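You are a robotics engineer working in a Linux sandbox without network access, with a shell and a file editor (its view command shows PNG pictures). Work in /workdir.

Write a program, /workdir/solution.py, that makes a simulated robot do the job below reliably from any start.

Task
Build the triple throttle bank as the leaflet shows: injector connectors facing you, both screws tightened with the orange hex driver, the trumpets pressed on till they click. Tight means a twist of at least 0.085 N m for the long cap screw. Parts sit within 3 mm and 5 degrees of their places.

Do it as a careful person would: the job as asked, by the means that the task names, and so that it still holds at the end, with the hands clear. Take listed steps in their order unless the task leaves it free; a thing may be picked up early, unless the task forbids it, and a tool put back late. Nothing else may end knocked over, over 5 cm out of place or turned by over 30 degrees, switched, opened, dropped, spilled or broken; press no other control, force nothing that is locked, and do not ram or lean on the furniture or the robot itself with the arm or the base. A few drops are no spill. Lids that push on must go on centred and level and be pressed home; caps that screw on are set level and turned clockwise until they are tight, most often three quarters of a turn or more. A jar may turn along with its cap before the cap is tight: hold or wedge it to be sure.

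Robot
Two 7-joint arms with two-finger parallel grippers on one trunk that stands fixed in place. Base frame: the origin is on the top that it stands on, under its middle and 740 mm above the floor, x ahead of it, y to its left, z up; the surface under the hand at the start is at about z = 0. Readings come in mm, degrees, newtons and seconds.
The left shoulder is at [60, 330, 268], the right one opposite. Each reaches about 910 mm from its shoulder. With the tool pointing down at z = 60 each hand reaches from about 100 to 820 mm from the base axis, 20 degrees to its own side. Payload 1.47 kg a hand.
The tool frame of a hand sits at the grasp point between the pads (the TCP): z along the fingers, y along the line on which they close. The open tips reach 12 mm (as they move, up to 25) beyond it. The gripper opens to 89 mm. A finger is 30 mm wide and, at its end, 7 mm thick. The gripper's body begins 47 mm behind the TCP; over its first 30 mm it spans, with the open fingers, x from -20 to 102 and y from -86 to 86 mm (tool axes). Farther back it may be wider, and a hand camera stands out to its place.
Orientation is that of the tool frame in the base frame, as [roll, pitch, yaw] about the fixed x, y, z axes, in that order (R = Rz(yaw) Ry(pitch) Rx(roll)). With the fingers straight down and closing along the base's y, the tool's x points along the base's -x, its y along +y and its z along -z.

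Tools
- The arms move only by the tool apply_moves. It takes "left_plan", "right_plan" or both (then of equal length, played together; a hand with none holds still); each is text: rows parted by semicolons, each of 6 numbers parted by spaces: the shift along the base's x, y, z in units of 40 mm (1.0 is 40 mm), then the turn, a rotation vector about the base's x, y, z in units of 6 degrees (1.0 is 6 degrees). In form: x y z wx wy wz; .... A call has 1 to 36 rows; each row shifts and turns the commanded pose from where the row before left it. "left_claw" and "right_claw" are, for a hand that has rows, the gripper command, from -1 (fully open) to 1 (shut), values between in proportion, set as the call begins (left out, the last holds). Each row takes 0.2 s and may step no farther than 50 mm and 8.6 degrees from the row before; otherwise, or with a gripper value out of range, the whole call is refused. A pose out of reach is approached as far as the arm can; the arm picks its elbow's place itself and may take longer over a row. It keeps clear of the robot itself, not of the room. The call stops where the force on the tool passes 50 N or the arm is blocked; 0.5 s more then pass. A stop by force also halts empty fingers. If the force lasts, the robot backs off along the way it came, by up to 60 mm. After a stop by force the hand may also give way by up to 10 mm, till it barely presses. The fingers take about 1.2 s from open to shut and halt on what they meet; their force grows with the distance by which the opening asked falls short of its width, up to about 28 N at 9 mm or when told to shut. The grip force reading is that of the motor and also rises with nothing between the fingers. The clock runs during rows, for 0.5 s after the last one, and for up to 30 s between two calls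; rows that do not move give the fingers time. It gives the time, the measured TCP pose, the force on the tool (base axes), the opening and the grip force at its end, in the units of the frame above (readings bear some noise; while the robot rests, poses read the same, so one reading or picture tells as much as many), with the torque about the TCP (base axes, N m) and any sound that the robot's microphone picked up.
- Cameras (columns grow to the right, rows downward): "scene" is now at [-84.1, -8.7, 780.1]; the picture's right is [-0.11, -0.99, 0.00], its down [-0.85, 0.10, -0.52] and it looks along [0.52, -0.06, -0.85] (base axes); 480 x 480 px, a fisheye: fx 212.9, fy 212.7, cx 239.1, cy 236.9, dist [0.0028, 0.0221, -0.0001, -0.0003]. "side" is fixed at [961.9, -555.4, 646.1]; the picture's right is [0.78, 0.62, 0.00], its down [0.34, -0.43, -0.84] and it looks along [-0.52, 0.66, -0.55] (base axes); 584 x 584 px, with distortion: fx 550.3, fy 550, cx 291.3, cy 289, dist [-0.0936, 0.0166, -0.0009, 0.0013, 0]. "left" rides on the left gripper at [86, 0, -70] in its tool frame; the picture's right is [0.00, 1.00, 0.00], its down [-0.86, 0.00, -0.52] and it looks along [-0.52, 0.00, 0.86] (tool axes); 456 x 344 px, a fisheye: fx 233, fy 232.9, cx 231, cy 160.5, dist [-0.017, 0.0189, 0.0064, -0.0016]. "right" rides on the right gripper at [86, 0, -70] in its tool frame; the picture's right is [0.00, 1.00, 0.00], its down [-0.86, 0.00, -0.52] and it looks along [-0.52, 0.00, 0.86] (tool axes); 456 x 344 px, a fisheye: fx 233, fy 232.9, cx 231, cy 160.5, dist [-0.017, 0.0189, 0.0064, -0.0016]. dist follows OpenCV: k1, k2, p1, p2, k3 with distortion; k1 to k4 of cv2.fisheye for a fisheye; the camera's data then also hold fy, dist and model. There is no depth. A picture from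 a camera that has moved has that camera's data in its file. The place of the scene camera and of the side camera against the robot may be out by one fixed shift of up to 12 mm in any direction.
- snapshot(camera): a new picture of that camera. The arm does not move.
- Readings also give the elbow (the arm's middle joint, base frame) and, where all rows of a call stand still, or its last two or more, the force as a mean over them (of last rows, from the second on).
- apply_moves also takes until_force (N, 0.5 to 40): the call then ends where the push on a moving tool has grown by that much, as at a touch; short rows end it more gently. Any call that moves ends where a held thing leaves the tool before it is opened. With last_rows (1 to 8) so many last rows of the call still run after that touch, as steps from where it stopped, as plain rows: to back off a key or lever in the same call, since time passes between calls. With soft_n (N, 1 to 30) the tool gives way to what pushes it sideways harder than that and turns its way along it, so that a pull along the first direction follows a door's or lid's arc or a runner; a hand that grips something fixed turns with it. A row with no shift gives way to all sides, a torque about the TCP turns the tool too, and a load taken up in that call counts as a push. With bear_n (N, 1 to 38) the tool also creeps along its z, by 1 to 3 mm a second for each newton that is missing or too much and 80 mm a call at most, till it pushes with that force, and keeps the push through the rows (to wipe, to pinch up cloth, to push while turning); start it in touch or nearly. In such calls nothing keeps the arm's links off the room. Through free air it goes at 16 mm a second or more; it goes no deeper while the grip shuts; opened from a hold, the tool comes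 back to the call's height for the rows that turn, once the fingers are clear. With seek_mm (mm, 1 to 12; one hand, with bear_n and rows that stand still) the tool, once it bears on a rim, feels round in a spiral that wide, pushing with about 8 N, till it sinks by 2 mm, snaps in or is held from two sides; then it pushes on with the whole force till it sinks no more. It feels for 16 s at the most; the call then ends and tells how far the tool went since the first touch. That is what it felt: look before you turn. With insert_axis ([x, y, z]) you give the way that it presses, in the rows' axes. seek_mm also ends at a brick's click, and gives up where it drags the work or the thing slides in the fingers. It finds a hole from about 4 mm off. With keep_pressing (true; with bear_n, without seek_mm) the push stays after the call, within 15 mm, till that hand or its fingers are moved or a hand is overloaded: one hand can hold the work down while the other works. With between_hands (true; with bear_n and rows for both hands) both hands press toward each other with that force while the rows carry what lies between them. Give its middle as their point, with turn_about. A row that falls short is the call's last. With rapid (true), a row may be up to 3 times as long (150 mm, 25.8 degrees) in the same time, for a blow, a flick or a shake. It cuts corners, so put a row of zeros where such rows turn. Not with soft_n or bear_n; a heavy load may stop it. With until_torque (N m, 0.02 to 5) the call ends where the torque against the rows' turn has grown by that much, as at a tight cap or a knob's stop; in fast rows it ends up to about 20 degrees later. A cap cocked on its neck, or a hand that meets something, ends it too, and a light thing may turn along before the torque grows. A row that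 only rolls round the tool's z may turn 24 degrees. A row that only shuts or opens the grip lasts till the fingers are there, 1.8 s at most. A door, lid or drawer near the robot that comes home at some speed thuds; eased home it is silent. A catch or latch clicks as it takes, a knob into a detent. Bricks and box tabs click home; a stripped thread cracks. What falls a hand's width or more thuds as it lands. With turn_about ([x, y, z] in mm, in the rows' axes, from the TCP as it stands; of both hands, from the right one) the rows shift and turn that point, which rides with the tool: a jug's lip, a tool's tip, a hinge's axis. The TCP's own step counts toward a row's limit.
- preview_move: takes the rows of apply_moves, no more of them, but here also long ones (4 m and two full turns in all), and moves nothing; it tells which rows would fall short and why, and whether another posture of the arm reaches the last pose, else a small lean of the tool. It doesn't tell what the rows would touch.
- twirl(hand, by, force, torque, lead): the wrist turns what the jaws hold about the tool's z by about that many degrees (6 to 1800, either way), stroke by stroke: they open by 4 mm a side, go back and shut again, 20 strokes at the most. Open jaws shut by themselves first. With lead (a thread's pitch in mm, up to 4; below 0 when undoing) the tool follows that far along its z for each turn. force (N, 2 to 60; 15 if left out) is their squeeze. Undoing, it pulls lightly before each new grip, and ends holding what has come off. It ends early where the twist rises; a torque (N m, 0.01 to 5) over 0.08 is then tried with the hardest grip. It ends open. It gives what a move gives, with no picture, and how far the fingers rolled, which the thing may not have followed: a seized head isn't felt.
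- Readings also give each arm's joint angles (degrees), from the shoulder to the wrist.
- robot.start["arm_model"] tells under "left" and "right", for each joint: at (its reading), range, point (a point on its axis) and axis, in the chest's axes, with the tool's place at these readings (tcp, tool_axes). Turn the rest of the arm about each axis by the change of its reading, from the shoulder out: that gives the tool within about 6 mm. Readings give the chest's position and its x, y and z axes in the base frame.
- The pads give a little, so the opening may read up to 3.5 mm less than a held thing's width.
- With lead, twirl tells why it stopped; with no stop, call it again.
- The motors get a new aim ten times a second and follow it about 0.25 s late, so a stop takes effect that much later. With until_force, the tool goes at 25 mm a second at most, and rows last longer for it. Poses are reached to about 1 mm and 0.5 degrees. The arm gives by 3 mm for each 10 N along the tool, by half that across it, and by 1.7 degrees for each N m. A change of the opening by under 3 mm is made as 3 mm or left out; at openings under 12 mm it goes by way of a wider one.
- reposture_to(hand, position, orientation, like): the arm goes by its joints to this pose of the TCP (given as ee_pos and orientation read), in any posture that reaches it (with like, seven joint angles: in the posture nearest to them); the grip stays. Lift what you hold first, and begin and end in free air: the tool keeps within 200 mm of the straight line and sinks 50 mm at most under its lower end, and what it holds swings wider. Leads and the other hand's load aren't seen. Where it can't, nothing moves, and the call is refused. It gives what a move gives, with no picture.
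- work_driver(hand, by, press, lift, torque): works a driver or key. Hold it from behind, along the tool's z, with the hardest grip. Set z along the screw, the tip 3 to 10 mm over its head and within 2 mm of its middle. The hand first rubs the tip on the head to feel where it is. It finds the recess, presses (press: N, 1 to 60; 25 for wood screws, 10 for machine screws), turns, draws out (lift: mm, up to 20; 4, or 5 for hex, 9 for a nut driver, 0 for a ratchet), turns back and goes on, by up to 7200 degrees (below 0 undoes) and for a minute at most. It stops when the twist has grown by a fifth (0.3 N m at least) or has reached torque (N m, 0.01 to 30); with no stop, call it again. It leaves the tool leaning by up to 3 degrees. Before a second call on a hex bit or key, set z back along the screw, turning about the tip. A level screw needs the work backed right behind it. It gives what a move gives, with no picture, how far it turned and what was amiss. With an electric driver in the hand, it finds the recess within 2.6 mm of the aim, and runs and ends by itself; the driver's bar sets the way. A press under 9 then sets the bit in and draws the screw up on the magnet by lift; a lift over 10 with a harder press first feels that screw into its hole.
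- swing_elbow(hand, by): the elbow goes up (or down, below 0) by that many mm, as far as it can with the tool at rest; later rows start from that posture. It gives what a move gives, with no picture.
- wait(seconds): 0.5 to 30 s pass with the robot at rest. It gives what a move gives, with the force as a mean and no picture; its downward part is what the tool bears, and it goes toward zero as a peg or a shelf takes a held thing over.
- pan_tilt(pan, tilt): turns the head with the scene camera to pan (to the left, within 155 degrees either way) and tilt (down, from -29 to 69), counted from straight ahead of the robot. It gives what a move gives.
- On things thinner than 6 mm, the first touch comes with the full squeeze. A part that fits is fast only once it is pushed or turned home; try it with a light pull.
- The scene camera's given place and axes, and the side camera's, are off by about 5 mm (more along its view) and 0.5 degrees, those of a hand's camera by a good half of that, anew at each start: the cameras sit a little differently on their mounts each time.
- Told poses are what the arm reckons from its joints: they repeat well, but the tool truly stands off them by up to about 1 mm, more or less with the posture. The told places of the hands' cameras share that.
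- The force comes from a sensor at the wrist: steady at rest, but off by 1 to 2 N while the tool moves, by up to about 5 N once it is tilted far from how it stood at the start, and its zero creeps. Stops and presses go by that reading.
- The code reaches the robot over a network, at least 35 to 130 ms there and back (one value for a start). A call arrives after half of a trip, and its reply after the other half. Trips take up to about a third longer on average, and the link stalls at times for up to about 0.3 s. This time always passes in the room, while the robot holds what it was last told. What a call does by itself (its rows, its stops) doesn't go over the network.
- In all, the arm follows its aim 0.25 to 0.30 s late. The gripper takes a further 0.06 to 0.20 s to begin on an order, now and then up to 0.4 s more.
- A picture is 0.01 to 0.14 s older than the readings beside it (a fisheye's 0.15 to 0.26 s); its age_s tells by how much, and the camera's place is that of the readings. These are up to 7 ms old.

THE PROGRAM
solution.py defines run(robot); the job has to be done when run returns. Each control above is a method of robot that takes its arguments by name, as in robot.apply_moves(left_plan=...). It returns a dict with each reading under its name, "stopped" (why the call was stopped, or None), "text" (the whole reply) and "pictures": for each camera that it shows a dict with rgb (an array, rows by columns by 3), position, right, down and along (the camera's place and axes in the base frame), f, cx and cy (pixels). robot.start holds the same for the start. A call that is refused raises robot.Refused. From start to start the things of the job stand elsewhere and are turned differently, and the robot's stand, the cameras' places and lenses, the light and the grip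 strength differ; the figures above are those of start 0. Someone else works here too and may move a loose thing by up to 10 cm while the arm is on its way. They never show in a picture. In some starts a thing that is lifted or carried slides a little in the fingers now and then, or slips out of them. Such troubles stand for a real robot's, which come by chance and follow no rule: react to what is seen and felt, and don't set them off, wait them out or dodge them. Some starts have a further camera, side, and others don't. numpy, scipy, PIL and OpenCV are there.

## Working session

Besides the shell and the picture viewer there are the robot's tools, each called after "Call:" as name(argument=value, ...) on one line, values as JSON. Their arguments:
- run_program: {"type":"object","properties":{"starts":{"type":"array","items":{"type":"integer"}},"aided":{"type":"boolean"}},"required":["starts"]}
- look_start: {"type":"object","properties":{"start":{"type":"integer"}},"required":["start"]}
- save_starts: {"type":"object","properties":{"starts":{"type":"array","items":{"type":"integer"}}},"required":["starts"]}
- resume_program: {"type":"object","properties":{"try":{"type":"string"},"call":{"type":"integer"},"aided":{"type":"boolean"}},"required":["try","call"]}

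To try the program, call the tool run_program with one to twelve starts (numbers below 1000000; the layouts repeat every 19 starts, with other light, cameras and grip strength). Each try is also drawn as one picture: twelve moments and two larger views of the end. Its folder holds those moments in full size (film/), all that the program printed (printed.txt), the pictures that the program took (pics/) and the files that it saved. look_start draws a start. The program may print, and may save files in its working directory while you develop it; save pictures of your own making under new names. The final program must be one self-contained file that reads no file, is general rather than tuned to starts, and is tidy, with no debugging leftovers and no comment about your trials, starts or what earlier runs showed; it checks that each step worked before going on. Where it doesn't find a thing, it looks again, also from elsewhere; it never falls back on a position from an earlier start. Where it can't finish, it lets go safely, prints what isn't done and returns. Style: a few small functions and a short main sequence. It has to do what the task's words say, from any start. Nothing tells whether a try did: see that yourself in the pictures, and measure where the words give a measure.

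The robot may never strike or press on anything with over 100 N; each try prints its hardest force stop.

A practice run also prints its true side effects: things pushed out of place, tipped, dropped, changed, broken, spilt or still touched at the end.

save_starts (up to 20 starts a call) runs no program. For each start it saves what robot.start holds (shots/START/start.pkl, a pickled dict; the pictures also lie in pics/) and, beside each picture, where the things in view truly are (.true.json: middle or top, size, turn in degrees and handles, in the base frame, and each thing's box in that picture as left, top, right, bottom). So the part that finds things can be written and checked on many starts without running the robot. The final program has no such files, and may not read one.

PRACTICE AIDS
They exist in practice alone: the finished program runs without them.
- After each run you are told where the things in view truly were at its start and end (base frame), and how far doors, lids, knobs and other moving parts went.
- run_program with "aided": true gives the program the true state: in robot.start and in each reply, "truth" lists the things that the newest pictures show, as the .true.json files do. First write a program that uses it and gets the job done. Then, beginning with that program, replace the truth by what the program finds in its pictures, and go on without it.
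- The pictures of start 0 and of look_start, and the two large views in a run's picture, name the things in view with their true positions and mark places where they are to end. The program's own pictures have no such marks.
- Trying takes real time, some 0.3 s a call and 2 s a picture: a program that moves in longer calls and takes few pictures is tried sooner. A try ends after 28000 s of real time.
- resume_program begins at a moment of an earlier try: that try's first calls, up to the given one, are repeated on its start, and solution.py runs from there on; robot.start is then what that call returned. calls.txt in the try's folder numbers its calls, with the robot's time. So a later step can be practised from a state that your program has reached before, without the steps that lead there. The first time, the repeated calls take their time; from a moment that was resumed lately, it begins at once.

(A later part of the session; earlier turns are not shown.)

```bash
cd /workdir && wc -l src/*.py && ls dev runs | head -150
```

```text
   82 src/a_geometry.py
  115 src/b_things.py
  195 src/c_vision.py
   79 src/d_search.py
  212 src/e_arm.py
  218 src/f_cell.py
  205 src/g_handling.py
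  228 src/h_steps.py
 1334 total
dev:
__pycache__
build.py
drops.py
dry.py
e1.py
ed.py
exp.py
fitbody.py
kin.py
lay.py
mont.py
off.py
reach.py
reach2.py
rec.py
show.py
slips.py
sol.py
spy.py
t1.py
t10.py
t11.py
t12.py
t13.py
t14.py
t15.py
t16.py
t17.py
t18.py
t19.py
t2.py
t20.py
t21.py
t22.py
t3.py
t4.py
t5.py
t6.py
t7.py
t8.py
t9.py
tr.sh
vis.py
wrapper.py
xlib.py

runs:
002_start0
003_start0
004_start0
005_start17
005_start4
006_start4
007_start4
008_start4
009_start0
009_start1
009_start10
009_start13
009_start14
009_start15
009_start18
009_start2
009_start3
009_start5
009_start6
009_start7
010_start0
011_start3
012_start4
013_start4
014_start4
015_start4
016_start4
017_start4
018_start4
019_start4
020_start4
021_start4
022_start4
023_start4
024_start0
024_start1
024_start10
024_start3
025_start0
026_start0
026_start1
026_start10
026_start3
027_start10
028_start10
029_start10
030_start0
031_start0
032_start0
033_start0
034_start1
034_start11
034_start8
034_start9
035_start1
035_start12
035_start16
035_start2
035_start7
035_start8
```

```bash
cd /workdir && cat src/a_geometry.py src/b_things.py src/c_vision.py
```

```text
"""Builds the triple throttle bank: seals, injectors, spacers, rail, screws, trumpets.

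Poses are 4 x 4 matrices in the base frame; lengths are in mm, angles in degrees.
"""
from collections import namedtuple
from contextlib import suppress
from copy import copy
from itertools import product

import cv2
import numpy as np
from numpy.linalg import inv, norm
from scipy.spatial.transform import Rotation


class Trouble(Exception):
    """A step that did not work."""


class Dropped(Trouble):
    """The held part has left the hand."""


# ---------------------------------------------------------------- geometry

def pose(x=0, y=0, z=0, rx=0, ry=0, rz=0):
    """A shift and a turn (as a rotation vector)."""
    T = np.eye(4)
    T[:3, :3] = cv2.Rodrigues(np.radians([float(rx), ry, rz]))[0]
    T[:3, 3] = x, y, z
    return T


def apply(T, points):
    return np.asarray(points, float) @ T[:3, :3].T + T[:3, 3]


def place(T):
    return T[:3, 3]


def heading(T):
    return np.degrees(np.arctan2(T[1, 0], T[0, 0]))


def slant(T):
    """How far a pose's z axis is from upright, either way up."""
    return np.degrees(np.arccos(min(1, abs(T[2, 2]))))


def turn_between(a, b):
    """The rotation vector, in base axes, that turns pose a into pose b."""
    return Rotation.from_matrix(b[:3, :3] @ a[:3, :3].T).as_rotvec(degrees=True)


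def wrap(angle):
    return (angle + 180) % 360 - 180


def highest(scored):
    return max(scored, key=lambda entry: entry[0])


def circle(r, z, x=0, y=0, n=24):
    a = np.arange(n) * 2 * np.pi / n
    return np.c_[x + r * np.cos(a), y + r * np.sin(a), np.full(n, z)]


def tube(r, z0, z1, x=0, y=0, n=24):
    return np.vstack([circle(r, z0, x, y, n), circle(r, z1, x, y, n)])


def block(xs, ys, zs):
    return np.array(list(product(xs, ys, zs)), float)


def rim(r, z, x=0, y=0, bright_inside=True):
    """A round edge as pairs of points, with its brighter side to the left."""
    points = circle(r, z, x, y, int(12 + 1.5 * r))[::1 if bright_inside else -1]
    return np.stack([points, np.roll(points, -1, 0)], 1)


# ---------------------------------------------------------------- the things

BENCH_RGB = np.array([54, 82, 100])
# The mix of R, G, B that brings a colour out, and its bounds in (log R/G, log B/G).
COLOURS = {
    "red": ((1, -1, 0), (0.4, -0.5), (9, 0.7)),
    "green": ((-0.4, 1, -0.6), (-9, -9), (-0.5, -0.25)),
    "brass": ((0.5, 0.5, -1), (-0.3, -9), (0.6, -0.3)),
    "blue": ((0, -1.2, 1), (-9, 0.42), (0.2, 9)),
    "orange": ((1, 0, -1), (0.3, -9), (9, -0.25)),
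    "grey": ((0.33, 0.33, 0.33), (-0.16, -0.16), (0.16, 0.16)),
    "black": ((-0.6, -0.2, -0.2), None, None),
    "bench": (None, (-0.6, 0.03), (-0.2, 0.33)),
}

ANY_YAW = range(-180, 180, 15)
Part = namedtuple("Part", "kind pose score", defaults=[1])
# The finger tips' height on a part, its width, the opening asked, and the turns and shifts to choose from.
Grip = namedtuple("Grip", "tips width squeeze yaws shifts", defaults=(0, ANY_YAW, (0, -7, 7)))


class Kind:
    """A part's looks, as it stands upright, and how it is held.

    solids are the convex pieces in its colour; front and back are those in other colours that show
    before and behind them; marks are the edges on its faces; sunk is how deep it stands in a holder.
    """

    def __init__(self, name, colour, grip, solids, front=(), back=(), marks=(), headings=1, sunk=0):
        self.name, self.colour, self.grip, self.marks, self.round = name, colour, grip, marks, headings == 1
        self.solids, self.front, self.pieces, self.sunk = solids, front, [*solids, *front, *back], sunk
        self.rests = [pose(z=4 if sunk else 0, rz=a) for a in np.arange(headings) * 360 / headings]
        self.coloured, self.corners = self.pieces if colour == "grey" else solids, np.vstack(self.pieces)
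        self.height = self.corners[:, 2].max()
        self.tall = self.height > np.ptp(self.corners[:, :2])
        self.standing, self.frame, self.fallen = self, np.eye(4), []

    def lies(self, at, height, width, slope=0, roll=90, aside=0):
        """Adds a way of lying, as a kind whose x runs to the top end from under the place of its grip.

        That place is at a length along the axis and a way aside of it, at a height over the bench.
        """
        frame = pose(z=height, ry=90 - slope) @ pose(rz=roll) @ pose(x=-aside, z=-at)
        groups = [[apply(frame, piece) for piece in group] for group in (self.coloured, self.front, self.pieces)]
        kind = Kind(f"fallen {self.name}", self.colour, Grip(1, width, self.grip.squeeze), *groups, headings=24)
        kind.standing, kind.frame = self, frame
        self.fallen.append(kind)

    def edges(self, view, T):
        return np.vstack([view.outline(self.solids, T, self.front), *self.marks])

    def sure_edges(self, view, T):
        """The edges that show whatever stands behind the part."""
        return np.vstack(self.marks) if self.marks and self.colour in ("brass", "grey") else self.edges(view, T)


SEAL = Kind("seal", "red", Grip(3.5, 22, 20.5), [tube(12.5, 0, 12)])
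CONNECTOR = pose(z=35.15, ry=-22)
INJECTOR = Kind("injector", "green", Grip(55, 12, yaws=range(-90, 91, 15)),
                [tube(9.85, 22.7, 50.5), apply(CONNECTOR, block((4, 23.5), (-5.9, 5.9), (-4.25, 4.25)))],
                [tube(5.8, 49.5, 68), apply(CONNECTOR, block((23.5, 23.6), (-4.5, 4.5), (-5.5, 2.75)))],
                [tube(8, 0, 20)], headings=18)
SPACER = Kind("spacer", "brass", Grip(14, 14.6), [tube(7.3, 0, 30)],
              marks=[rim(7.4, 29.7), rim(3.3, 29.7, bright_inside=False)])
RAIL = Kind("rail", "red", Grip(17, 18, 0, (-90, 90), range(-40, 41, 10)),
            [block((-8.4, 8.4), (y, y + 17), (15, 31.5)) for y in range(-102, 102, 17)]
            + [np.vstack([tube(8.7, 0, 5, 25, y), block([0], (y - 8.7, y + 8.7), (0, 5))]) for y in (-40, 40)], (),
            [tube(11, 0, 14, 0, y) for y in (-80, 0, 80)] + [tube(6, 17, 29, 0, y) for y in (-106, 112, 124)],
            [rim(3.6, 4.5, 25, y, False) for y in (-40, 40)], headings=48)
SCREW = Kind("screw", "grey", Grip(42, 10, shifts=[-6]), [tube(3, 0, 28)], (), [tube(3, 28, 45), tube(5, 45, 51)],
             [rim(2.9, 50.5, bright_inside=False)], sunk=26)
DRIVER = Kind("driver", "orange", Grip(89, 27, 0, range(-120, 181, 60), [0]),
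              [np.vstack([circle(r, z, n=6) for r, z in ((8.2, 73), (15.5, 87), (15.5, 145.5), (13.5, 151))])],
              (), [tube(3, 0, 73)], [rim(8.7, 151.6, bright_inside=False)], headings=9, sunk=50)
BIT = Kind("bit", "black", None, [tube(2.9, 0, 55)])
TRUMPET = Kind("trumpet", "blue", Grip(28, 53.6, shifts=[0]),
               [tube(24.2, 0, 13), tube(20, 13, 43), tube(26.8, 43.3, 46)])

SEAL.lies(8, 12.5, 22)
INJECTOR.lies(42, 9.85, 33, aside=7)
INJECTOR.lies(42, 9.85, 33, aside=7, roll=-90)
SPACER.lies(25, 7.3, 14.6)
SCREW.lies(48, 5, 10, slope=2.5)
DRIVER.lies(105, 13.5, 29)
TRUMPET.lies(30, 26, 53.6, slope=3.3)

SEATS = [(0, y) for y in (-80, 0, 80)]
POSTS = [(25, y) for y in (-40, 40)]
BORES = [(-50, y) for y in (-80, 0, 80)]
BODY_EDGES = np.vstack(
    [rim(16.6, 49, *at) for at in SEATS] + [rim(8.1, 44, *at, False) for at in SEATS]
    + [rim(11.6, 66, *at) for at in POSTS] + [rim(2.85, 59, *at, False) for at in POSTS]
    + [rim(20.55, 83.5, *at) for at in BORES] + [rim(16.7, 83.5, *at, False) for at in BORES])


def reach_of_tips(width):
    """How far the finger tips stand beyond the TCP at an opening."""
    return np.sqrt(55 ** 2 - (width / 2 - 8.9) ** 2) - 30


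def finger_boxes(width):
    """The fingers and their links, in tool axes."""
    tip = reach_of_tips(width)
    return [((-x, x), sorted([side * width / 2, side * (width / 2 + thick)]), (-85, tip - short))
            for x, thick, short in ((15, 8, 0), (15, 14, 14), (15, 32, 48), (9, 56 - 0.11 * width, 60))
            for side in (-1, 1)]


def hand_boxes(width):
    """The fingers, the gripper's body and the camera, in tool axes."""
    return finger_boxes(width) + [((-30, 30), (-53, 53), (-90, -47)), ((-38, 38), (-53, 53), (-160, -90)),
                                  ((-46, 46), (-46, 46), (-250, -150)),
                                  ((-63, 0), (-20, 20), (-140, -83)), ((0, 104), (-18, 18), (-150, -68))]


# ---------------------------------------------------------------- pictures

class View:
    """A hand camera's picture, white-balanced on the bench top."""

    def __init__(self, picture, arm):
        self.arm, self.tool = arm, arm.tool
        self.focal = np.array([picture["f"], picture["fy"]])
        self.centre = np.array([picture["cx"], picture["cy"]])
        self.bend = np.r_[picture["dist"][::-1], 1]
        self.told = pose(*picture["position"])
        axes = np.array([picture[k] for k in ("right", "down", "along")], float).T
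        self.told[:3, :3] = Rotation.from_matrix(axes).as_matrix()
        rgb = cv2.GaussianBlur(picture["rgb"].astype(np.float32), (0, 0), 0.7)
        r, g, b = np.moveaxis(rgb, 2, 0)
        bench = (b > 1.3 * r) & (g > 1.15 * r) & (b < 1.55 * g) & (g > 25)
        self.rgb = rgb * np.float32(BENCH_RGB / np.median(rgb[bench], 0)) if bench.any() else rgb
        level = np.log(self.rgb + 6)
        self.tint = level[..., ::2] - level[..., 1:2]
        rows, columns = np.indices(r.shape)
        lens = np.hypot(columns - self.centre[0], rows - self.centre[1]) < 1.05 * self.focal[0]
        hand = self.draw([block(*b) for b in finger_boxes(arm.width)], self.tool)
        self.clear = cv2.erode(np.uint8(lens & ~hand & (rows < 0.85 * len(r))), np.ones((5, 5)),
                               borderValue=0) > 0

    @property
    def eye(self):
        return self.told @ self.arm.lens_fix

    def project(self, points):
        p = apply(inv(self.eye), points)
        r = np.hypot(p[..., 0], p[..., 1]) + 1e-9
        angle = np.arctan2(r, p[..., 2])
        scale = angle * np.polyval(self.bend, np.minimum(angle, 1.3) ** 2) / r
        return p[..., :2] * scale[..., None] * self.focal + self.centre

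    def on_level(self, pixel, z):
        """Where the ray through a pixel meets the height z."""
        d = (pixel - self.centre) / self.focal
        angle = r = norm(d) + 1e-9
        for _ in range(6):
            angle = r / np.polyval(self.bend, angle ** 2)
        ray = self.eye[:3, :3] @ np.r_[np.sin(angle) * d / r, np.cos(angle)]
        return place(self.eye) + ray * (z - self.eye[2, 3]) / min(ray[2], -1e-3)

    def mask(self, colour):
        low, high = COLOURS[colour][1:]
        return (cv2.inRange(self.tint, low, high) > 0) & self.clear

    def channel(self, colour):
        return self.rgb @ np.float32(COLOURS[colour][0])

    def draw(self, solids, T):
        canvas = np.zeros(self.rgb.shape[:2], np.uint8)
        for solid in solids:
            corners = np.int32(self.project(apply(T, solid)) * 8)
            cv2.fillConvexPoly(canvas, cv2.convexHull(corners), 1, shift=3)
        return canvas > 0

    def coverage(self, part):
        """The share of a part's outline that shows its colour."""
        drawn = self.draw(part.kind.coloured, part.pose) & self.clear
        return np.count_nonzero(self.mask(part.kind.colour) & drawn) / max(30, np.count_nonzero(drawn))

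    def without(self, parts):
        """The view with those parts masked out."""
        view = copy(self)
        for part in parts:
            view.clear = view.clear & ~self.draw(part.kind.pieces, part.pose)
        return view

    def outline(self, solids, T, front=()):
        """The border of what shows of convex solids behind others, as pairs of points in their frame."""
        edges = []
        for solid, shows in [(s, True) for s in solids] + [(s, False) for s in front]:
            corners = np.float32(self.project(apply(T, solid)))
            order = cv2.convexHull(corners, clockwise=shows, returnPoints=False)[:, 0]
            for i, j in zip(order, np.roll(order, -1)):
                run = np.linspace(solid[i], solid[j], 2 + int(norm(corners[i] - corners[j]) / 3))
                edges += zip(run, run[1:])
        edges, shown = np.array(edges), self.draw(solids, T) & ~self.draw(front, T)
        pixel, outward = self.edge_pixels(apply(T, edges))
        return edges[sample(shown, pixel - 2 * outward) > 0.5 + sample(shown, pixel + 2.5 * outward)]

    def edge_pixels(self, edges):
        """Each edge's middle in the picture and the way to its darker side."""
        along = self.project(edges[:, 1]) - self.project(edges[:, 0])
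        along /= norm(along, axis=1, keepdims=True) + 1e-9
        return self.project(edges.mean(1)), along[:, ::-1] * [-1, 1]


def sample(image, pixels):
    pixels = np.float32(pixels)
    flat = pixels.ndim == 2
    values = cv2.remap(np.float32(image), pixels[None] if flat else pixels, None, cv2.INTER_LINEAR)
    return values[0] if flat else values


def nearest_edges(image, pixel, outward, reach):
    """How far outward the picture falls most steeply, and how steeply."""
    steps = np.arange(-reach - 1, reach + 1.01, 0.5)
    profile = sample(image, pixel[:, None] + steps[:, None] * outward[:, None])
    slope, steps = profile[:, :-2] - profile[:, 2:], steps[2:-2]
    before, here, after = slope[:, :-2], slope[:, 1:-1], slope[:, 2:]
    peaks = np.where((here >= before) & (here > after), np.maximum(here, 0), 0)
    best = np.arange(len(pixel)), (peaks * np.exp(-0.5 * (steps / reach) ** 2)).argmax(1)
    fine = 0.25 * (before - after)[best] / np.minimum((before - 2 * here + after)[best], -1e-6)
    return steps[best[1]] + np.clip(fine, -0.5, 0.5), peaks[best]


def fit(views, edges_of, colour, T, freedom, axes=None, reach=6, lens=0):
    """Moves the pose T till its edges lie on those in the pictures.

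    freedom is the spread allowed in each shift and turn about axes; with lens, the camera's
    mount is fitted too. Returns the pose and the share of edges that were found.
    """
    axes = pose(*place(T)) if axes is None else axes
    spread = np.r_[freedom, np.multiply(lens, [4, 4, 4, 1, 1, 1]), 0.3] + 1e-5
    images, total = [view.channel(colour) for view in views], np.zeros(13)
    for reach in np.round(2 * np.geomspace(reach, 2, 7)) / 2:
        rows = []
        for view, image in zip(views, images):
            edges = apply(T, edges_of(view, T))
            if len(edges) == 0:
                continue
            pixel, outward = view.edge_pixels(edges)
            points = edges.mean(1)
            pull = np.stack([((view.project(points + e) - pixel) * outward).sum(1) * 10
                             for e in 0.1 * np.eye(3)], 1)
            own, camera = (np.c_[pull @ F[:3, :3],
                                 np.radians(np.cross(points - place(F), pull) @ F[:3, :3])]
                           for F in (axes, view.eye))
            offset, strength = nearest_edges(image, pixel, outward, reach)
            table = np.c_[own, -camera, np.ones(len(own)), offset - total[12], strength]
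            rows += list(table[sample(view.clear, pixel) > 0.9])
        if len(rows) < 8:
            return T, 0.0
        rows = np.array(rows)
        J, offset, strength = rows[:, :13], rows[:, 13], rows[:, 14]
        strength = np.clip(strength / max(2, 0.6 * np.percentile(strength, 75)), 0, 1)
        weight = 3 * strength / (1 + (offset / (0.4 * reach)) ** 2) ** 2
        step = np.linalg.solve(J.T @ (J * weight[:, None]) + np.diag(spread ** -2),
                               J.T @ (weight * offset) - total / spread ** 2)
        total += step
        T = axes @ pose(*step[:6]) @ inv(axes) @ T
        if lens:
            views[0].arm.lens_fix = views[0].arm.lens_fix @ pose(*step[6:12])
    return T, np.mean((strength > 0.4) & (abs(offset) < 1.2))


def overlap(a, b):
    return np.count_nonzero(a & b) / max(1, np.count_nonzero(a | b))


def centroid(mask):
    m = cv2.moments(np.uint8(mask), True)
    return np.array([m["m10"], m["m01"]]) / max(1, m["m00"])


def blobs(view, colour):
    """The patches of a colour, with their holes filled."""
    mask = cv2.morphologyEx(np.uint8(view.mask(colour)), cv2.MORPH_CLOSE, np.ones((3, 3)))
    for contour in cv2.findContours(mask, cv2.RETR_EXTERNAL, cv2.CHAIN_APPROX_SIMPLE)[0]:
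        if cv2.contourArea(contour) > 25:
            yield cv2.drawContours(np.zeros_like(mask), [contour], 0, 1, -1) > 0


def recognise(view, kind, blob):
    """The part at rest that best covers a patch; its score tells how well."""
    def scored(T):
        return overlap(blob, view.draw(kind.solids, T) & view.clear), T

    found, middle, pixel = [(0, None)], np.vstack(kind.solids).mean(0), centroid(blob)
    for T in kind.rests:
        z = apply(T, middle)[2]
        seen = view.on_level(pixel, z)
        T = pose(*(seen - apply(T, middle))) @ T
        drawn = view.draw(kind.solids, T)
        if 0.4 < np.count_nonzero(blob) / max(1, np.count_nonzero(drawn)) < 1.8:
            found.append(scored(pose(*(seen - view.on_level(centroid(drawn), z))) @ T))
    best = highest(found)
    for step in (8, 8, 4, 4, 2, 2, 1) if best[0] > 0.4 else ():
        for x, y, turn in step * np.eye(3)[:3 - kind.round]:
            best = highest([best, scored(best[1] @ pose(x, y, rz=turn / 2)),
                            scored(best[1] @ pose(-x, -y, rz=-turn / 2))])
    return Part(kind, best[1], best[0] - 0.05 * (kind is not kind.standing))


def fit_part(views, part, freedom=None, **options):
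    """A part moved onto its edges in the pictures; its score is the share of them found."""
    kind = part.kind
    freedom = (4, 4, 0, 0, 0, 0 if kind.round else 8) if freedom is None else freedom
    return Part(kind, *fit(views, kind.sure_edges, kind.colour, part.pose, freedom, **options))
```

```bash
cd /workdir && cat src/d_search.py src/e_arm.py src/f_cell.py
```

```text
# ---------------------------------------------------------------- finding things on the bench

CELL = 2.0
GRID = np.stack(np.meshgrid(np.arange(100, 700, CELL), np.arange(-660, 660, CELL), indexing="ij"), -1)


def flatten(view, image, z):
    """A picture laid out on the grid at the height z."""
    return sample(image * view.clear, view.project(np.dstack([GRID, np.full(GRID.shape[:2], z)])))


def best_pose(layers, headings):
    """The place and heading at which the spots of all layers score highest."""
    best = (-np.inf, None)
    for a in headings:
        score = sum(np.roll(image, -np.rint(apply(pose(rz=a), [*spot, 0])[:2] / CELL).astype(int), (0, 1))
                    for image, spots in layers for spot in spots)
        at = np.unravel_index(score.argmax(), score.shape)
        best = max(best, (score[at], pose(*GRID[at], rz=a)), key=lambda b: b[0])
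    return best


def ring_response(flat, rings):
    """How strongly the grid shows rings of (radius, weight) round each cell."""
    distance = CELL * np.hypot(*np.mgrid[-14:15, -14:15])
    bands = [(abs(distance - r) < 1.6, weight) for r, weight in rings]
    return cv2.filter2D(flat, -1, sum(weight * band / band.sum() for band, weight in bands))


def fit_body(views, T, freedom=(9, 9, 0, 0, 0, 3), **options):
    return fit(views, lambda view, T: BODY_EDGES, "grey", T, freedom, **options)


def find_body(views):
    """The throttle body, known by the bright rims of its bores, seats and posts."""
    found = []
    for view in views:
        grey, layers = view.channel("grey") * view.mask("grey"), []
        for z, r, spots in ((83.5, 18.6, BORES), (49, 14, SEATS), (66, 9.5, POSTS)):
            response = ring_response(flatten(view, grey, z), ((r, 1), (r - 6, -0.5), (r + 6, -0.5)))
            layers.append((np.minimum(cv2.dilate(response, np.ones((2, 2))), 40), spots))
        score, T = best_pose(layers, range(0, 360, 3))
        found.append((score, *fit_body([view], T, reach=3)))
    score, T, share = max(found, key=lambda f: f[0] * f[2])
    return T if share > 0.45 else None


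def find_leaflet(views, bare):
    """The leaflet, known by its white front edge and the bare bench round it."""
    white = sum(flatten(view, view.mask("grey") & (view.channel("grey") > 110), 0) for view in views)
    inside = np.float32(np.minimum(white, 1) - 2 * bare)
    front, side = np.linspace(-204, 204, 14), np.linspace(-20, 90, 4)
    layers = [(inside, [(91, y) for y in front] + list(product(side, (-205, 205)))),
              (np.float32(bare), [(101, y) for y in front] + list(product(side, (-215, 215))))]
    layers = [(cv2.blur(image, (4, 4)), spots) for image, spots in layers]
    rough = heading(best_pose(layers, range(-60, 61, 4))[1])
    score, T = best_pose(layers, rough + np.arange(-3, 3.1))
    return T if score > 22 else None


def on_bench(view, blob):
    """Whether a patch is wholly in view and borders on the bare bench."""
    near = (cv2.dilate(np.uint8(blob), np.ones((13, 13))) > 0) & ~blob
    return view.clear[near].mean() > 0.9 and view.mask("bench")[near].mean() > 0.2


def find_screws(views, spots):
    """The screws among the spots: from every side a head shows a dark recess in a bright ring."""
    def shade(view, r):
        return sample(view.channel("grey"), view.project(spots[:, None] + circle(r, 0, n=8))).mean(1) + 9

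    contrast, screws = np.min([np.log(shade(view, 4) / shade(view, 1.2)) for view in views], 0), []
    while contrast.max() > 0.25:
        head = spots[contrast.argmax()]
        contrast[norm(spots - head, axis=1) < 12] = 0
        screws.append(fit_part(views, Part(SCREW, pose(*head) @ pose(z=-SCREW.height)), (1, 1, 0, 0, 0, 0), reach=3))
    return [screw for screw in screws if screw.score > 0.4]


# ---------------------------------------------------------------- the arms

CAMERA_MOUNT = np.array([86.2, 0, -70])
ELBOW_LIMIT = -88  # a sign hangs behind the robot


def down(x, y, z, yaw=0, lean=0):
    """A tool pose with the fingers down; with lean they point away from the camera's side."""
    return pose(x, y, z, rz=yaw) @ pose(rx=180) @ pose(ry=-lean)


def raised(T, by):
    return pose(z=by) @ T


def gap_to_boxes(points, boxes):
    low, high = np.transpose(boxes, (2, 0, 1))[:, :, None]
    beyond = np.maximum(low - points, points - high)
    return (norm(np.maximum(beyond, 0), axis=2) + np.minimum(beyond.max(2), 0)).min(initial=99)


def gap_to_rod(points, a, b, radius):
    along = np.clip((points - a) @ (b - a) / ((b - a) @ (b - a)), 0, 1)
    return norm(points - a - along[:, None] * (b - a), axis=1).min(initial=999) - radius


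class Arm:
    def __init__(self, cell, name):
        self.cell, self.name, self.side = cell, name, 1 if name == "left" else -1
        model, chest = cell.reply["arm_model"][name], pose(*cell.reply["chest position"])
        chest[:3, :3] = np.transpose(cell.reply["chest axes"])
        self.angles0, self.tool0 = np.array(model["at"]), chest @ pose(*model["tcp"])
        self.tool0[:3, :3] = chest[:3, :3] @ np.transpose(model["tool_axes"])
        self.points0 = apply(chest, model["point"])
        self.axes0 = model["axis"] @ chest[:3, :3].T / norm(model["axis"], axis=1, keepdims=True)
        self.lens_fix, self.offsets = np.eye(4), []
        self.body = self.held = None

    def read(self, what):
        return np.array(self.cell.reply[f"{self.name}_{what}"], float)

    @property
    def width(self):
        return float(self.read("width"))

    @property
    def tool(self):
        """The tool's pose, in the frame of the camera's readings."""
        T = pose(*(self.read("ee_pos") - np.mean(self.offsets or [0], 0)))
        T[:3, :3] = Rotation.from_euler("xyz", self.read("orientation"), degrees=True).as_matrix()
        return T

    @property
    def load(self):
        """The box round the held part, in tool axes."""
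        if self.held is None:
            return []
        points = apply(self.held.pose, self.held.kind.corners)
        return [np.c_[points.min(0), points.max(0)]]

    @property
    def carried(self):
        """The held part, in the base frame."""
        return self.held._replace(pose=self.tool @ self.held.pose)

    def azimuth(self, T):
        x, y, _ = place(T) - self.points0[1]
        return np.degrees(np.arctan2(y, x))

    def joints(self, angles):
        """The tool's pose and each joint's point and axis."""
        T, points, axes = np.eye(4), [], []
        for point, axis, angle in zip(self.points0, self.axes0, angles - self.angles0):
            points.append(apply(T, point))
            axes.append(T[:3, :3] @ axis)
            turn = pose(0, 0, 0, *axis * angle)
            turn[:3, 3] = point - apply(turn, point)
            T = T @ turn
        return T @ self.tool0, np.array(points), np.array(axes)

    def solve(self, tool, first):
        """The joint angles for a tool pose with the first joint given, if there are any."""
        inward = -self.side * self.azimuth(tool)
        q = np.array([first, 0, inward - first, 125, 0, 55, inward + self.side * heading(tool)])
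        for _ in range(25):
            T, points, axes = self.joints(q)
            error = np.r_[(place(tool) - place(T)) / 5, turn_between(T, tool)]
            if abs(error).max() < 0.03:
                q = wrap(q)
                return q if (abs(q) < (120, 65, 110, 172, 90, 140, 162)).all() else None
            J = np.c_[np.radians(np.cross(axes, place(T) - points)) / 5, axes][1:].T
            step = np.linalg.solve(J.T @ J + 1e-3 * np.eye(6), J.T @ error)
            q[1:] += step * min(1, 25 / abs(step).max())
        return None

    def hand_room(self, tool, width=None):
        """The gap to the things on the bench, of the hand as it is or of the bare hand at an opening."""
        points = apply(inv(tool), self.cell.obstacles)
        points = points[norm(points - (0, 0, -50), axis=1) < 230]
        return gap_to_boxes(points, hand_boxes(width) if width else hand_boxes(self.width) + self.load)

    def link_room(self, angles):
        """The gap between the arm's links and the tall things round it."""
        tool, p, a = self.joints(angles)
        housing = p[1] - 78 * self.side * a[1]
        rods = [(p[1], housing, 54), (housing, housing + 0.45 * (p[2] - housing), 62),
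                (p[1], p[2], 52), (p[3], p[4], 56), (p[4] - 45 * a[5], p[4] + 45 * a[5], 48),
                (p[4], apply(tool, (0, 0, -240)), 48)]
        tall = self.cell.obstacles[self.cell.obstacles[:, 2] > 110]
        behind = p[3, 0] - 60 * abs(a[3, 0]) - ELBOW_LIMIT
        return min(behind, *(gap_to_rod(tall, *rod) for rod in rods))

    def posture(self, tool):
        """The usual joint angles for a tool pose, or others that leave the links more room."""
        least = 55 if self.held and self.held.kind is DRIVER else 30  # driving swings the shoulder inward
        usual, best = max(least, -0.6 * self.side * self.azimuth(tool)), (4, None)
        for first in usual + np.array([0, 15, -15, 30, -30, 50, -50]):
            q = self.solve(tool, first)
            if q is not None:
                best = max(best, (self.link_room(q), q), key=lambda b: b[0])
            if best[0] > 18:
                break
        return best[1]

    def way_room(self, way):
        """The least gap on a way by the joints, its two ends apart."""
        stops = np.vstack([np.linspace(a, b, 3 + int(abs(b - a).max() / 3))
                           for a, b in zip(way, way[1:])])
        tools = [self.joints(q)[0] for q in stops]
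        low = 55 + max([box[2][1] for box in self.load], default=25)
        gaps = [min(self.hand_room(T), self.link_room(q) + 5, T[2, 3] - low) for T, q in zip(tools, stops)]
        for end in (0, -1):
            gaps[:] = [max(g, 20) if g > min(gaps[end], 8) - 1 and norm(place(T) - place(tools[end])) < 40
                       else g for g, T in zip(gaps, tools)]
        return min(gaps)

    def routes(self, goal):
        yield [goal]
        for z in (150, 200, 260, 340):
            start, end = ([raised(T, z - T[2, 3])] * int(z > T[2, 3] + 10) for T in (self.tool, goal))
            yield start + end + [goal]
            yield start + [down(420, 330 * self.side, z)] + end + [goal]

    def travel(self, goal):
        """Goes to a pose by the first route that is well clear of everything."""
        best = (2, None, None)
        for route in self.routes(goal):
            way = [self.read("joint angles"), *map(self.posture, route)]
            if all(q is not None for q in way):
                best = max(best, (self.way_room(way), route, way[1:]), key=lambda b: b[0])
            if best[0] > 17:
                break
        if best[1] is None:
            raise Trouble(f"the {self.name} hand has no free way to {place(goal).round()}")
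        for T, q in zip(*best[1:]):
            angles = Rotation.from_matrix(T[:3, :3]).as_euler("xyz", degrees=True)
            if self.cell.call("reposture_to", hand=self.name, position=place(T).tolist(),
                              orientation=angles.tolist(), like=q.tolist()):
                raise Trouble(self.cell.reply["stopped"])

    def move(self, goal, step=30, **options):
        """Goes straight to a pose; tells why it stopped, if it did."""
        shift, turn = place(goal) - place(self.tool), turn_between(self.tool, goal)
        turn[abs(turn) < 0.3] = 0
        rows = min(36, 1 + int(max(norm(shift) / step, norm(turn) / 8)))
        row = " ".join(f"{v:.5f}" for v in np.r_[shift / 40, turn / 6] / rows)
        return self.cell.call("apply_moves", **{f"{self.name}_plan": ";".join([row] * rows)}, **options)

    def settle(self, goal):
        """Goes gently to a pose and makes up for what it falls short by."""
        for share in (1, 0.7, 0.5, 0.4, 0.4):
            error = place(goal) - place(self.tool)
            if norm(error * (1, 1, 0.3)) < 0.45 and norm(turn_between(self.tool, goal)) < 0.6:
                return
            if self.move(pose(*(share - 1) * error) @ goal, 5, until_force=8):
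                raise Trouble(f"the {self.name} hand met something")

    def lower(self, by, force, step=2):
        """Goes down till it pushes with that force; tells whether it did."""
        return bool(self.move(raised(self.tool, -by), step, until_force=force))

    def push(self, force):
        """Pushes straight down and eases off; the aim leans toward the shoulder, as the arm gives outward."""
        way = apply(pose(rz=self.azimuth(self.tool)), (-0.35, 0, -1)) / 1.55
        self.lower(10, 3, 1)
        self.move(pose(*way * (force + 6)) @ self.tool, 1.2, until_force=force - 2)
        self.move(pose(*way * -self.read("contact_force")[2]) @ self.tool, 3)

    def rise(self, by, step=15):
        self.move(raised(self.tool, by), step)

    def grip(self, width):
        claw = float(np.clip(1 - width / 44.5, -1, 1))
        self.cell.call("apply_moves", **{f"{self.name}_plan": "0 0 0 0 0 0", f"{self.name}_claw": claw})

    def look(self):
        self.cell.call("wait", seconds=0.5)
        picture = self.cell.robot.snapshot(camera=self.name)["pictures"][self.name]
        self.offsets.append(self.read("ee_pos") + self.tool[:3, :3] @ CAMERA_MOUNT - picture["position"])
        return View(picture, self)

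    def view_pose(self, point, yaw, distance, lean=0):
        """The tool pose from which the camera sees a point from nearly above."""
        T = down(0, 0, 0, yaw, lean)
        return pose(*(point - apply(T, CAMERA_MOUNT + distance * np.array([-0.3, 0, 0.95])))) @ T

    def park(self):
        goal = down(420, 470 * self.side, 320)
        if norm(place(goal) - place(self.tool)) > 10:
            self.travel(goal)


# ---------------------------------------------------------------- what is known of the bench

Fixture = namedtuple("Fixture", "pose size")
LOOSE = (RAIL, TRUMPET, DRIVER, INJECTOR, SEAL, SPACER, SCREW)
SURVEY = [(400, 420), (560, 420), (560, 100), (400, 100)]
SECOND_SURVEY = [(480, 260), (480, -60), (580, -60), (480, 560), (320, 380)]
SCREW_BLOCK = 105  # the length of the block that the screws stand in


def sheet(xs, ys, z, spacing=8):
    return block(*(np.linspace(a, b, 2 + int((b - a) / spacing)) for a, b in (xs, ys)), [z])


BODY_TOP = np.vstack([sheet((-85, 47), (-150, 150), 12), sheet((-74, -26), (-134, 134), 84)]
                     + [circle(16.6, 49, *at) for at in SEATS] + [circle(11.6, 66, *at) for at in POSTS]
                     + [sheet((-26, x), (y - 4, y + 4), 58) for x, y in POSTS])
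WHEEL = [block((-75, -25), (-130, -108), (25, 75))]
LEAFLET_FACE = np.vstack([sheet((-96, 96), (-214, 214), 4, 12),
                          apply(pose(99, ry=60), sheet((-306, 0), (-216, 216), 0, 9))])


def within(T, points, half_x, half_y):
    local = apply(inv(T), points)
    return (abs(local[..., 0]) < half_x) & (abs(local[..., 1]) < half_y)


def coincide(old, new):
    """Whether two parts were seen in one and the same place."""
    return (norm((apply(old.pose, old.kind.corners) - place(new.pose))[:, :2], axis=1).min() < 18
            or old.kind is new.kind and norm(place(old.pose) - place(new.pose)) < 30)


class Cell:
    """The robot and its picture of the bench."""

    def __init__(self, robot):
        self.robot, self.reply = robot, robot.start
        self.arms = [Arm(self, "right"), Arm(self, "left")]
        self.arm = self.body = self.leaflet = self.holder = None
        self.sounds = ""
        self.parts, self.built, self.fixtures, self.tried = [], [], [], []
        self.bare = np.zeros(GRID.shape[:2], bool)
        self.update_obstacles()

    def call(self, control, **arguments):
        try:
            self.reply = getattr(self.robot, control)(**arguments)
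        except self.robot.Refused as refusal:
            raise Trouble(str(refusal)) from None
        self.sounds += str(self.reply.get("heard") or "")
        if "left the tool" in str(self.reply["stopped"]) and self.arm.held:
            check_hold(self.arm)
            raise Trouble(f"the {self.arm.held.kind.name} has shifted in the fingers")
        return self.reply["stopped"]

    def arm_for(self, T):
        """The arm on the side of a pose, with the other one out of its way."""
        self.arm, other = self.arms[::-1] if T[1, 3] > 0 else self.arms
        other.park()
        return self.arm

    def update_obstacles(self, without=None):
        clouds = [apply(p.pose, p.kind.corners) for p in self.parts + self.built if p is not without]
        clouds += [apply(f.pose, sheet(*np.outer(f.size, (-0.5, 0.5)), 32)) for f in self.fixtures]
        clouds += [apply(T, cloud) for T, cloud in ((self.body, BODY_TOP), (self.leaflet, LEAFLET_FACE))
                   if T is not None]
        self.obstacles = np.vstack(clouds + [np.empty((0, 3))])

    def forget(self, part):
        self.parts = [p for p in self.parts if p is not part]
        self.update_obstacles()

    def renew(self, old, new):
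        self.parts.append(new)
        self.forget(old)
        return new

    def add(self, part):
        self.built.append(part)
        self.update_obstacles()

    def find(self, kind):
        """The loose part of a kind that was seen best; it is searched for if none is known."""
        for _ in self.searches(kind):
            found = [(p.score + (p.kind is kind), p) for p in self.parts if p.kind.standing is kind]
            if found:
                return highest(found)[1]
        raise Trouble(f"no {kind.name} was found")

    def searches(self, kind):
        """Looks for a kind of part from one place after another."""
        yield
        if kind is SCREW:
            for fixture in sorted(self.fixtures, key=lambda f: abs(max(f.size) - SCREW_BLOCK)):
                yield self.scan_for_screws(fixture)
        for x, y in SURVEY + SECOND_SURVEY:
            for arm in self.arms:
                yield self.note(self.sweep(self.arm_for(pose(y=arm.side)), [(x, y)])[0], kind)

    def scan_for_screws(self, fixture):
        arm, views = self.arm_for(fixture.pose), []
        arm.grip(89)
        for yaw in (-60, 0, 60):
            try:
                arm.travel(down(*place(fixture.pose)[:2], 120, yaw))
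                views.append(arm.look())
            except Trouble:
                continue
        if len(views) > 1:
            spots = sheet(*np.outer(fixture.size, (-0.5, 0.5)), SCREW.height + 4, 0.8)
            self.parts += find_screws(views, apply(fixture.pose, spots))
            self.update_obstacles()

    def free_spots(self, arm):
        """The places in easy reach that lie farthest from everything."""
        spots = block(range(400, 570, 20), arm.side * np.arange(120, 500, 20), [0])
        spots = sorted(spots, key=lambda s: -norm(self.obstacles[:, :2] - s[:2], axis=1).min())
        return [pose(*spot) for spot in spots[:20]]

    def taken(self, points, margin):
        """Which points lie under the body or the leaflet."""
        return (within(self.body @ pose(-19), points, 66 + margin, 150 + margin)
                | within(self.leaflet, points, 96 + margin, 210 + margin))

    def is_open(self, point):
        """Whether a point lies on the open bench."""
        return 100 < point[0] < 690 and abs(point[1]) < 598 and not self.taken(point, -3)

    def sightings(self, view, kind, wanted):
        """The loose parts of a kind in a picture; a wanted kind may also lie on its side."""
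        mounted = view.draw(WHEEL * (kind is SPACER), self.body)
        for part in self.built:
            mounted |= view.draw(part.kind.solids * (part.kind.colour == kind.colour), part.pose)
        ways = [kind] * (kind is not SCREW) + kind.fallen * (wanted and not (kind.sunk and self.holder is None))
        for blob in blobs(view, kind.colour) if ways else ():
            if mounted[blob].mean() < 0.3 and on_bench(view, blob):
                part = max((recognise(view, way, blob) for way in ways), key=lambda p: p.score)
                if part.score > 0.55 and self.is_open(place(part.pose)):
                    yield part._replace(score=part.score - norm(place(view.eye) - place(part.pose)) / 1000)

    def note(self, view, wanted=None):
        """Brings the list of loose parts up to date with a picture."""
        bench = view.mask("bench")
        drawn = [view.draw(p.kind.solids, p.pose) for p in self.parts]
        self.parts = [p for p, d in zip(self.parts, drawn) if d.sum() < 30 or bench[d].mean() < 0.75]
        for kind in LOOSE:
            for new in self.sightings(view, kind, kind is wanted):
                rivals = [p for p in self.parts if p.kind.colour == kind.colour and coincide(p, new)]
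                if new.score > 0.2 and all(p.kind.standing is kind and p.score < new.score
                                           or kind is RAIL is not p.kind for p in rivals):
                    self.parts = [p for p in self.parts if not any(p is r for r in rivals)] + [new]
        self.update_obstacles()

    def find_fixtures(self):
        """Whatever else stands on the bench, as boxes."""
        points = np.dstack([GRID, np.zeros(GRID.shape[:2])])
        covered = np.uint8(~self.bare & ~self.taken(points, 8))
        for part in self.parts:
            if part.kind is not DRIVER:
                cells = (apply(part.pose, part.kind.corners)[:, :2] - GRID[0, 0]) / CELL
                cv2.fillConvexPoly(covered, cv2.convexHull(np.int32(cells[:, ::-1])), 0)
        covered = cv2.morphologyEx(covered, cv2.MORPH_OPEN, np.ones((9, 9)))
        self.fixtures = []
        for contour in cv2.findContours(covered, cv2.RETR_EXTERNAL, cv2.CHAIN_APPROX_SIMPLE)[0]:
            middle, size, angle = cv2.minAreaRect(np.float32(GRID[0, 0] + CELL * contour[:, 0, ::-1]))
            if 25 < min(size) and max(size) < 250 and 250 < middle[0] < 640:
                self.fixtures.append(Fixture(pose(*middle, rz=angle), np.array(size)))
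        self.update_obstacles()

    def sweep(self, arm, spots):
        views = []
        for x, y in spots:
            arm.travel(down(x, y * arm.side, 300))
            views.append(arm.look())
        return views

    def map_bench(self, views):
        self.bare = np.max([flatten(view, view.mask("bench"), 0) for view in views], 0) > 0.5
        self.leaflet = find_leaflet(views, self.bare)
        self.update_obstacles()

    def calibrate(self, arm, body):
        """Fits the camera's mount, and the body as this arm sees it, from several sides."""
        views = []
        for y, yaw, distance in ((-90, 0, 125), (0, -70, 170), (0, 0, 210), (0, 70, 170), (90, 0, 125)):
            arm.travel(arm.view_pose(apply(body, (-15, y, 70)), yaw, distance))
            views.append(arm.look())
        for reach in (8, 3):
            body, share = fit_body(views, body, reach=reach, lens=1)
        if share < 0.6:
            raise Trouble("the throttle body is not seen clearly")
        arm.body = self.body = body

    def survey(self):
        """Each hand looks over its side of the bench and is calibrated on the body."""
        views = []
        self.arms[1].park()
        for arm in self.arms:
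            own = self.sweep(arm, SURVEY)
            body = find_body(own)
            if body is None:
                own += self.sweep(arm, SECOND_SURVEY[:3])
                body = find_body(own)
            if body is None:
                raise Trouble("the throttle body was not found")
            views += own
            self.body = body
            self.map_bench(views)
            self.calibrate(arm, body)
            arm.park()
        self.map_bench(views)
        if self.leaflet is None:
            raise Trouble("the leaflet was not found, so the arms cannot keep clear of it")
        for view in views:
            self.note(view)
        self.find_fixtures()
```

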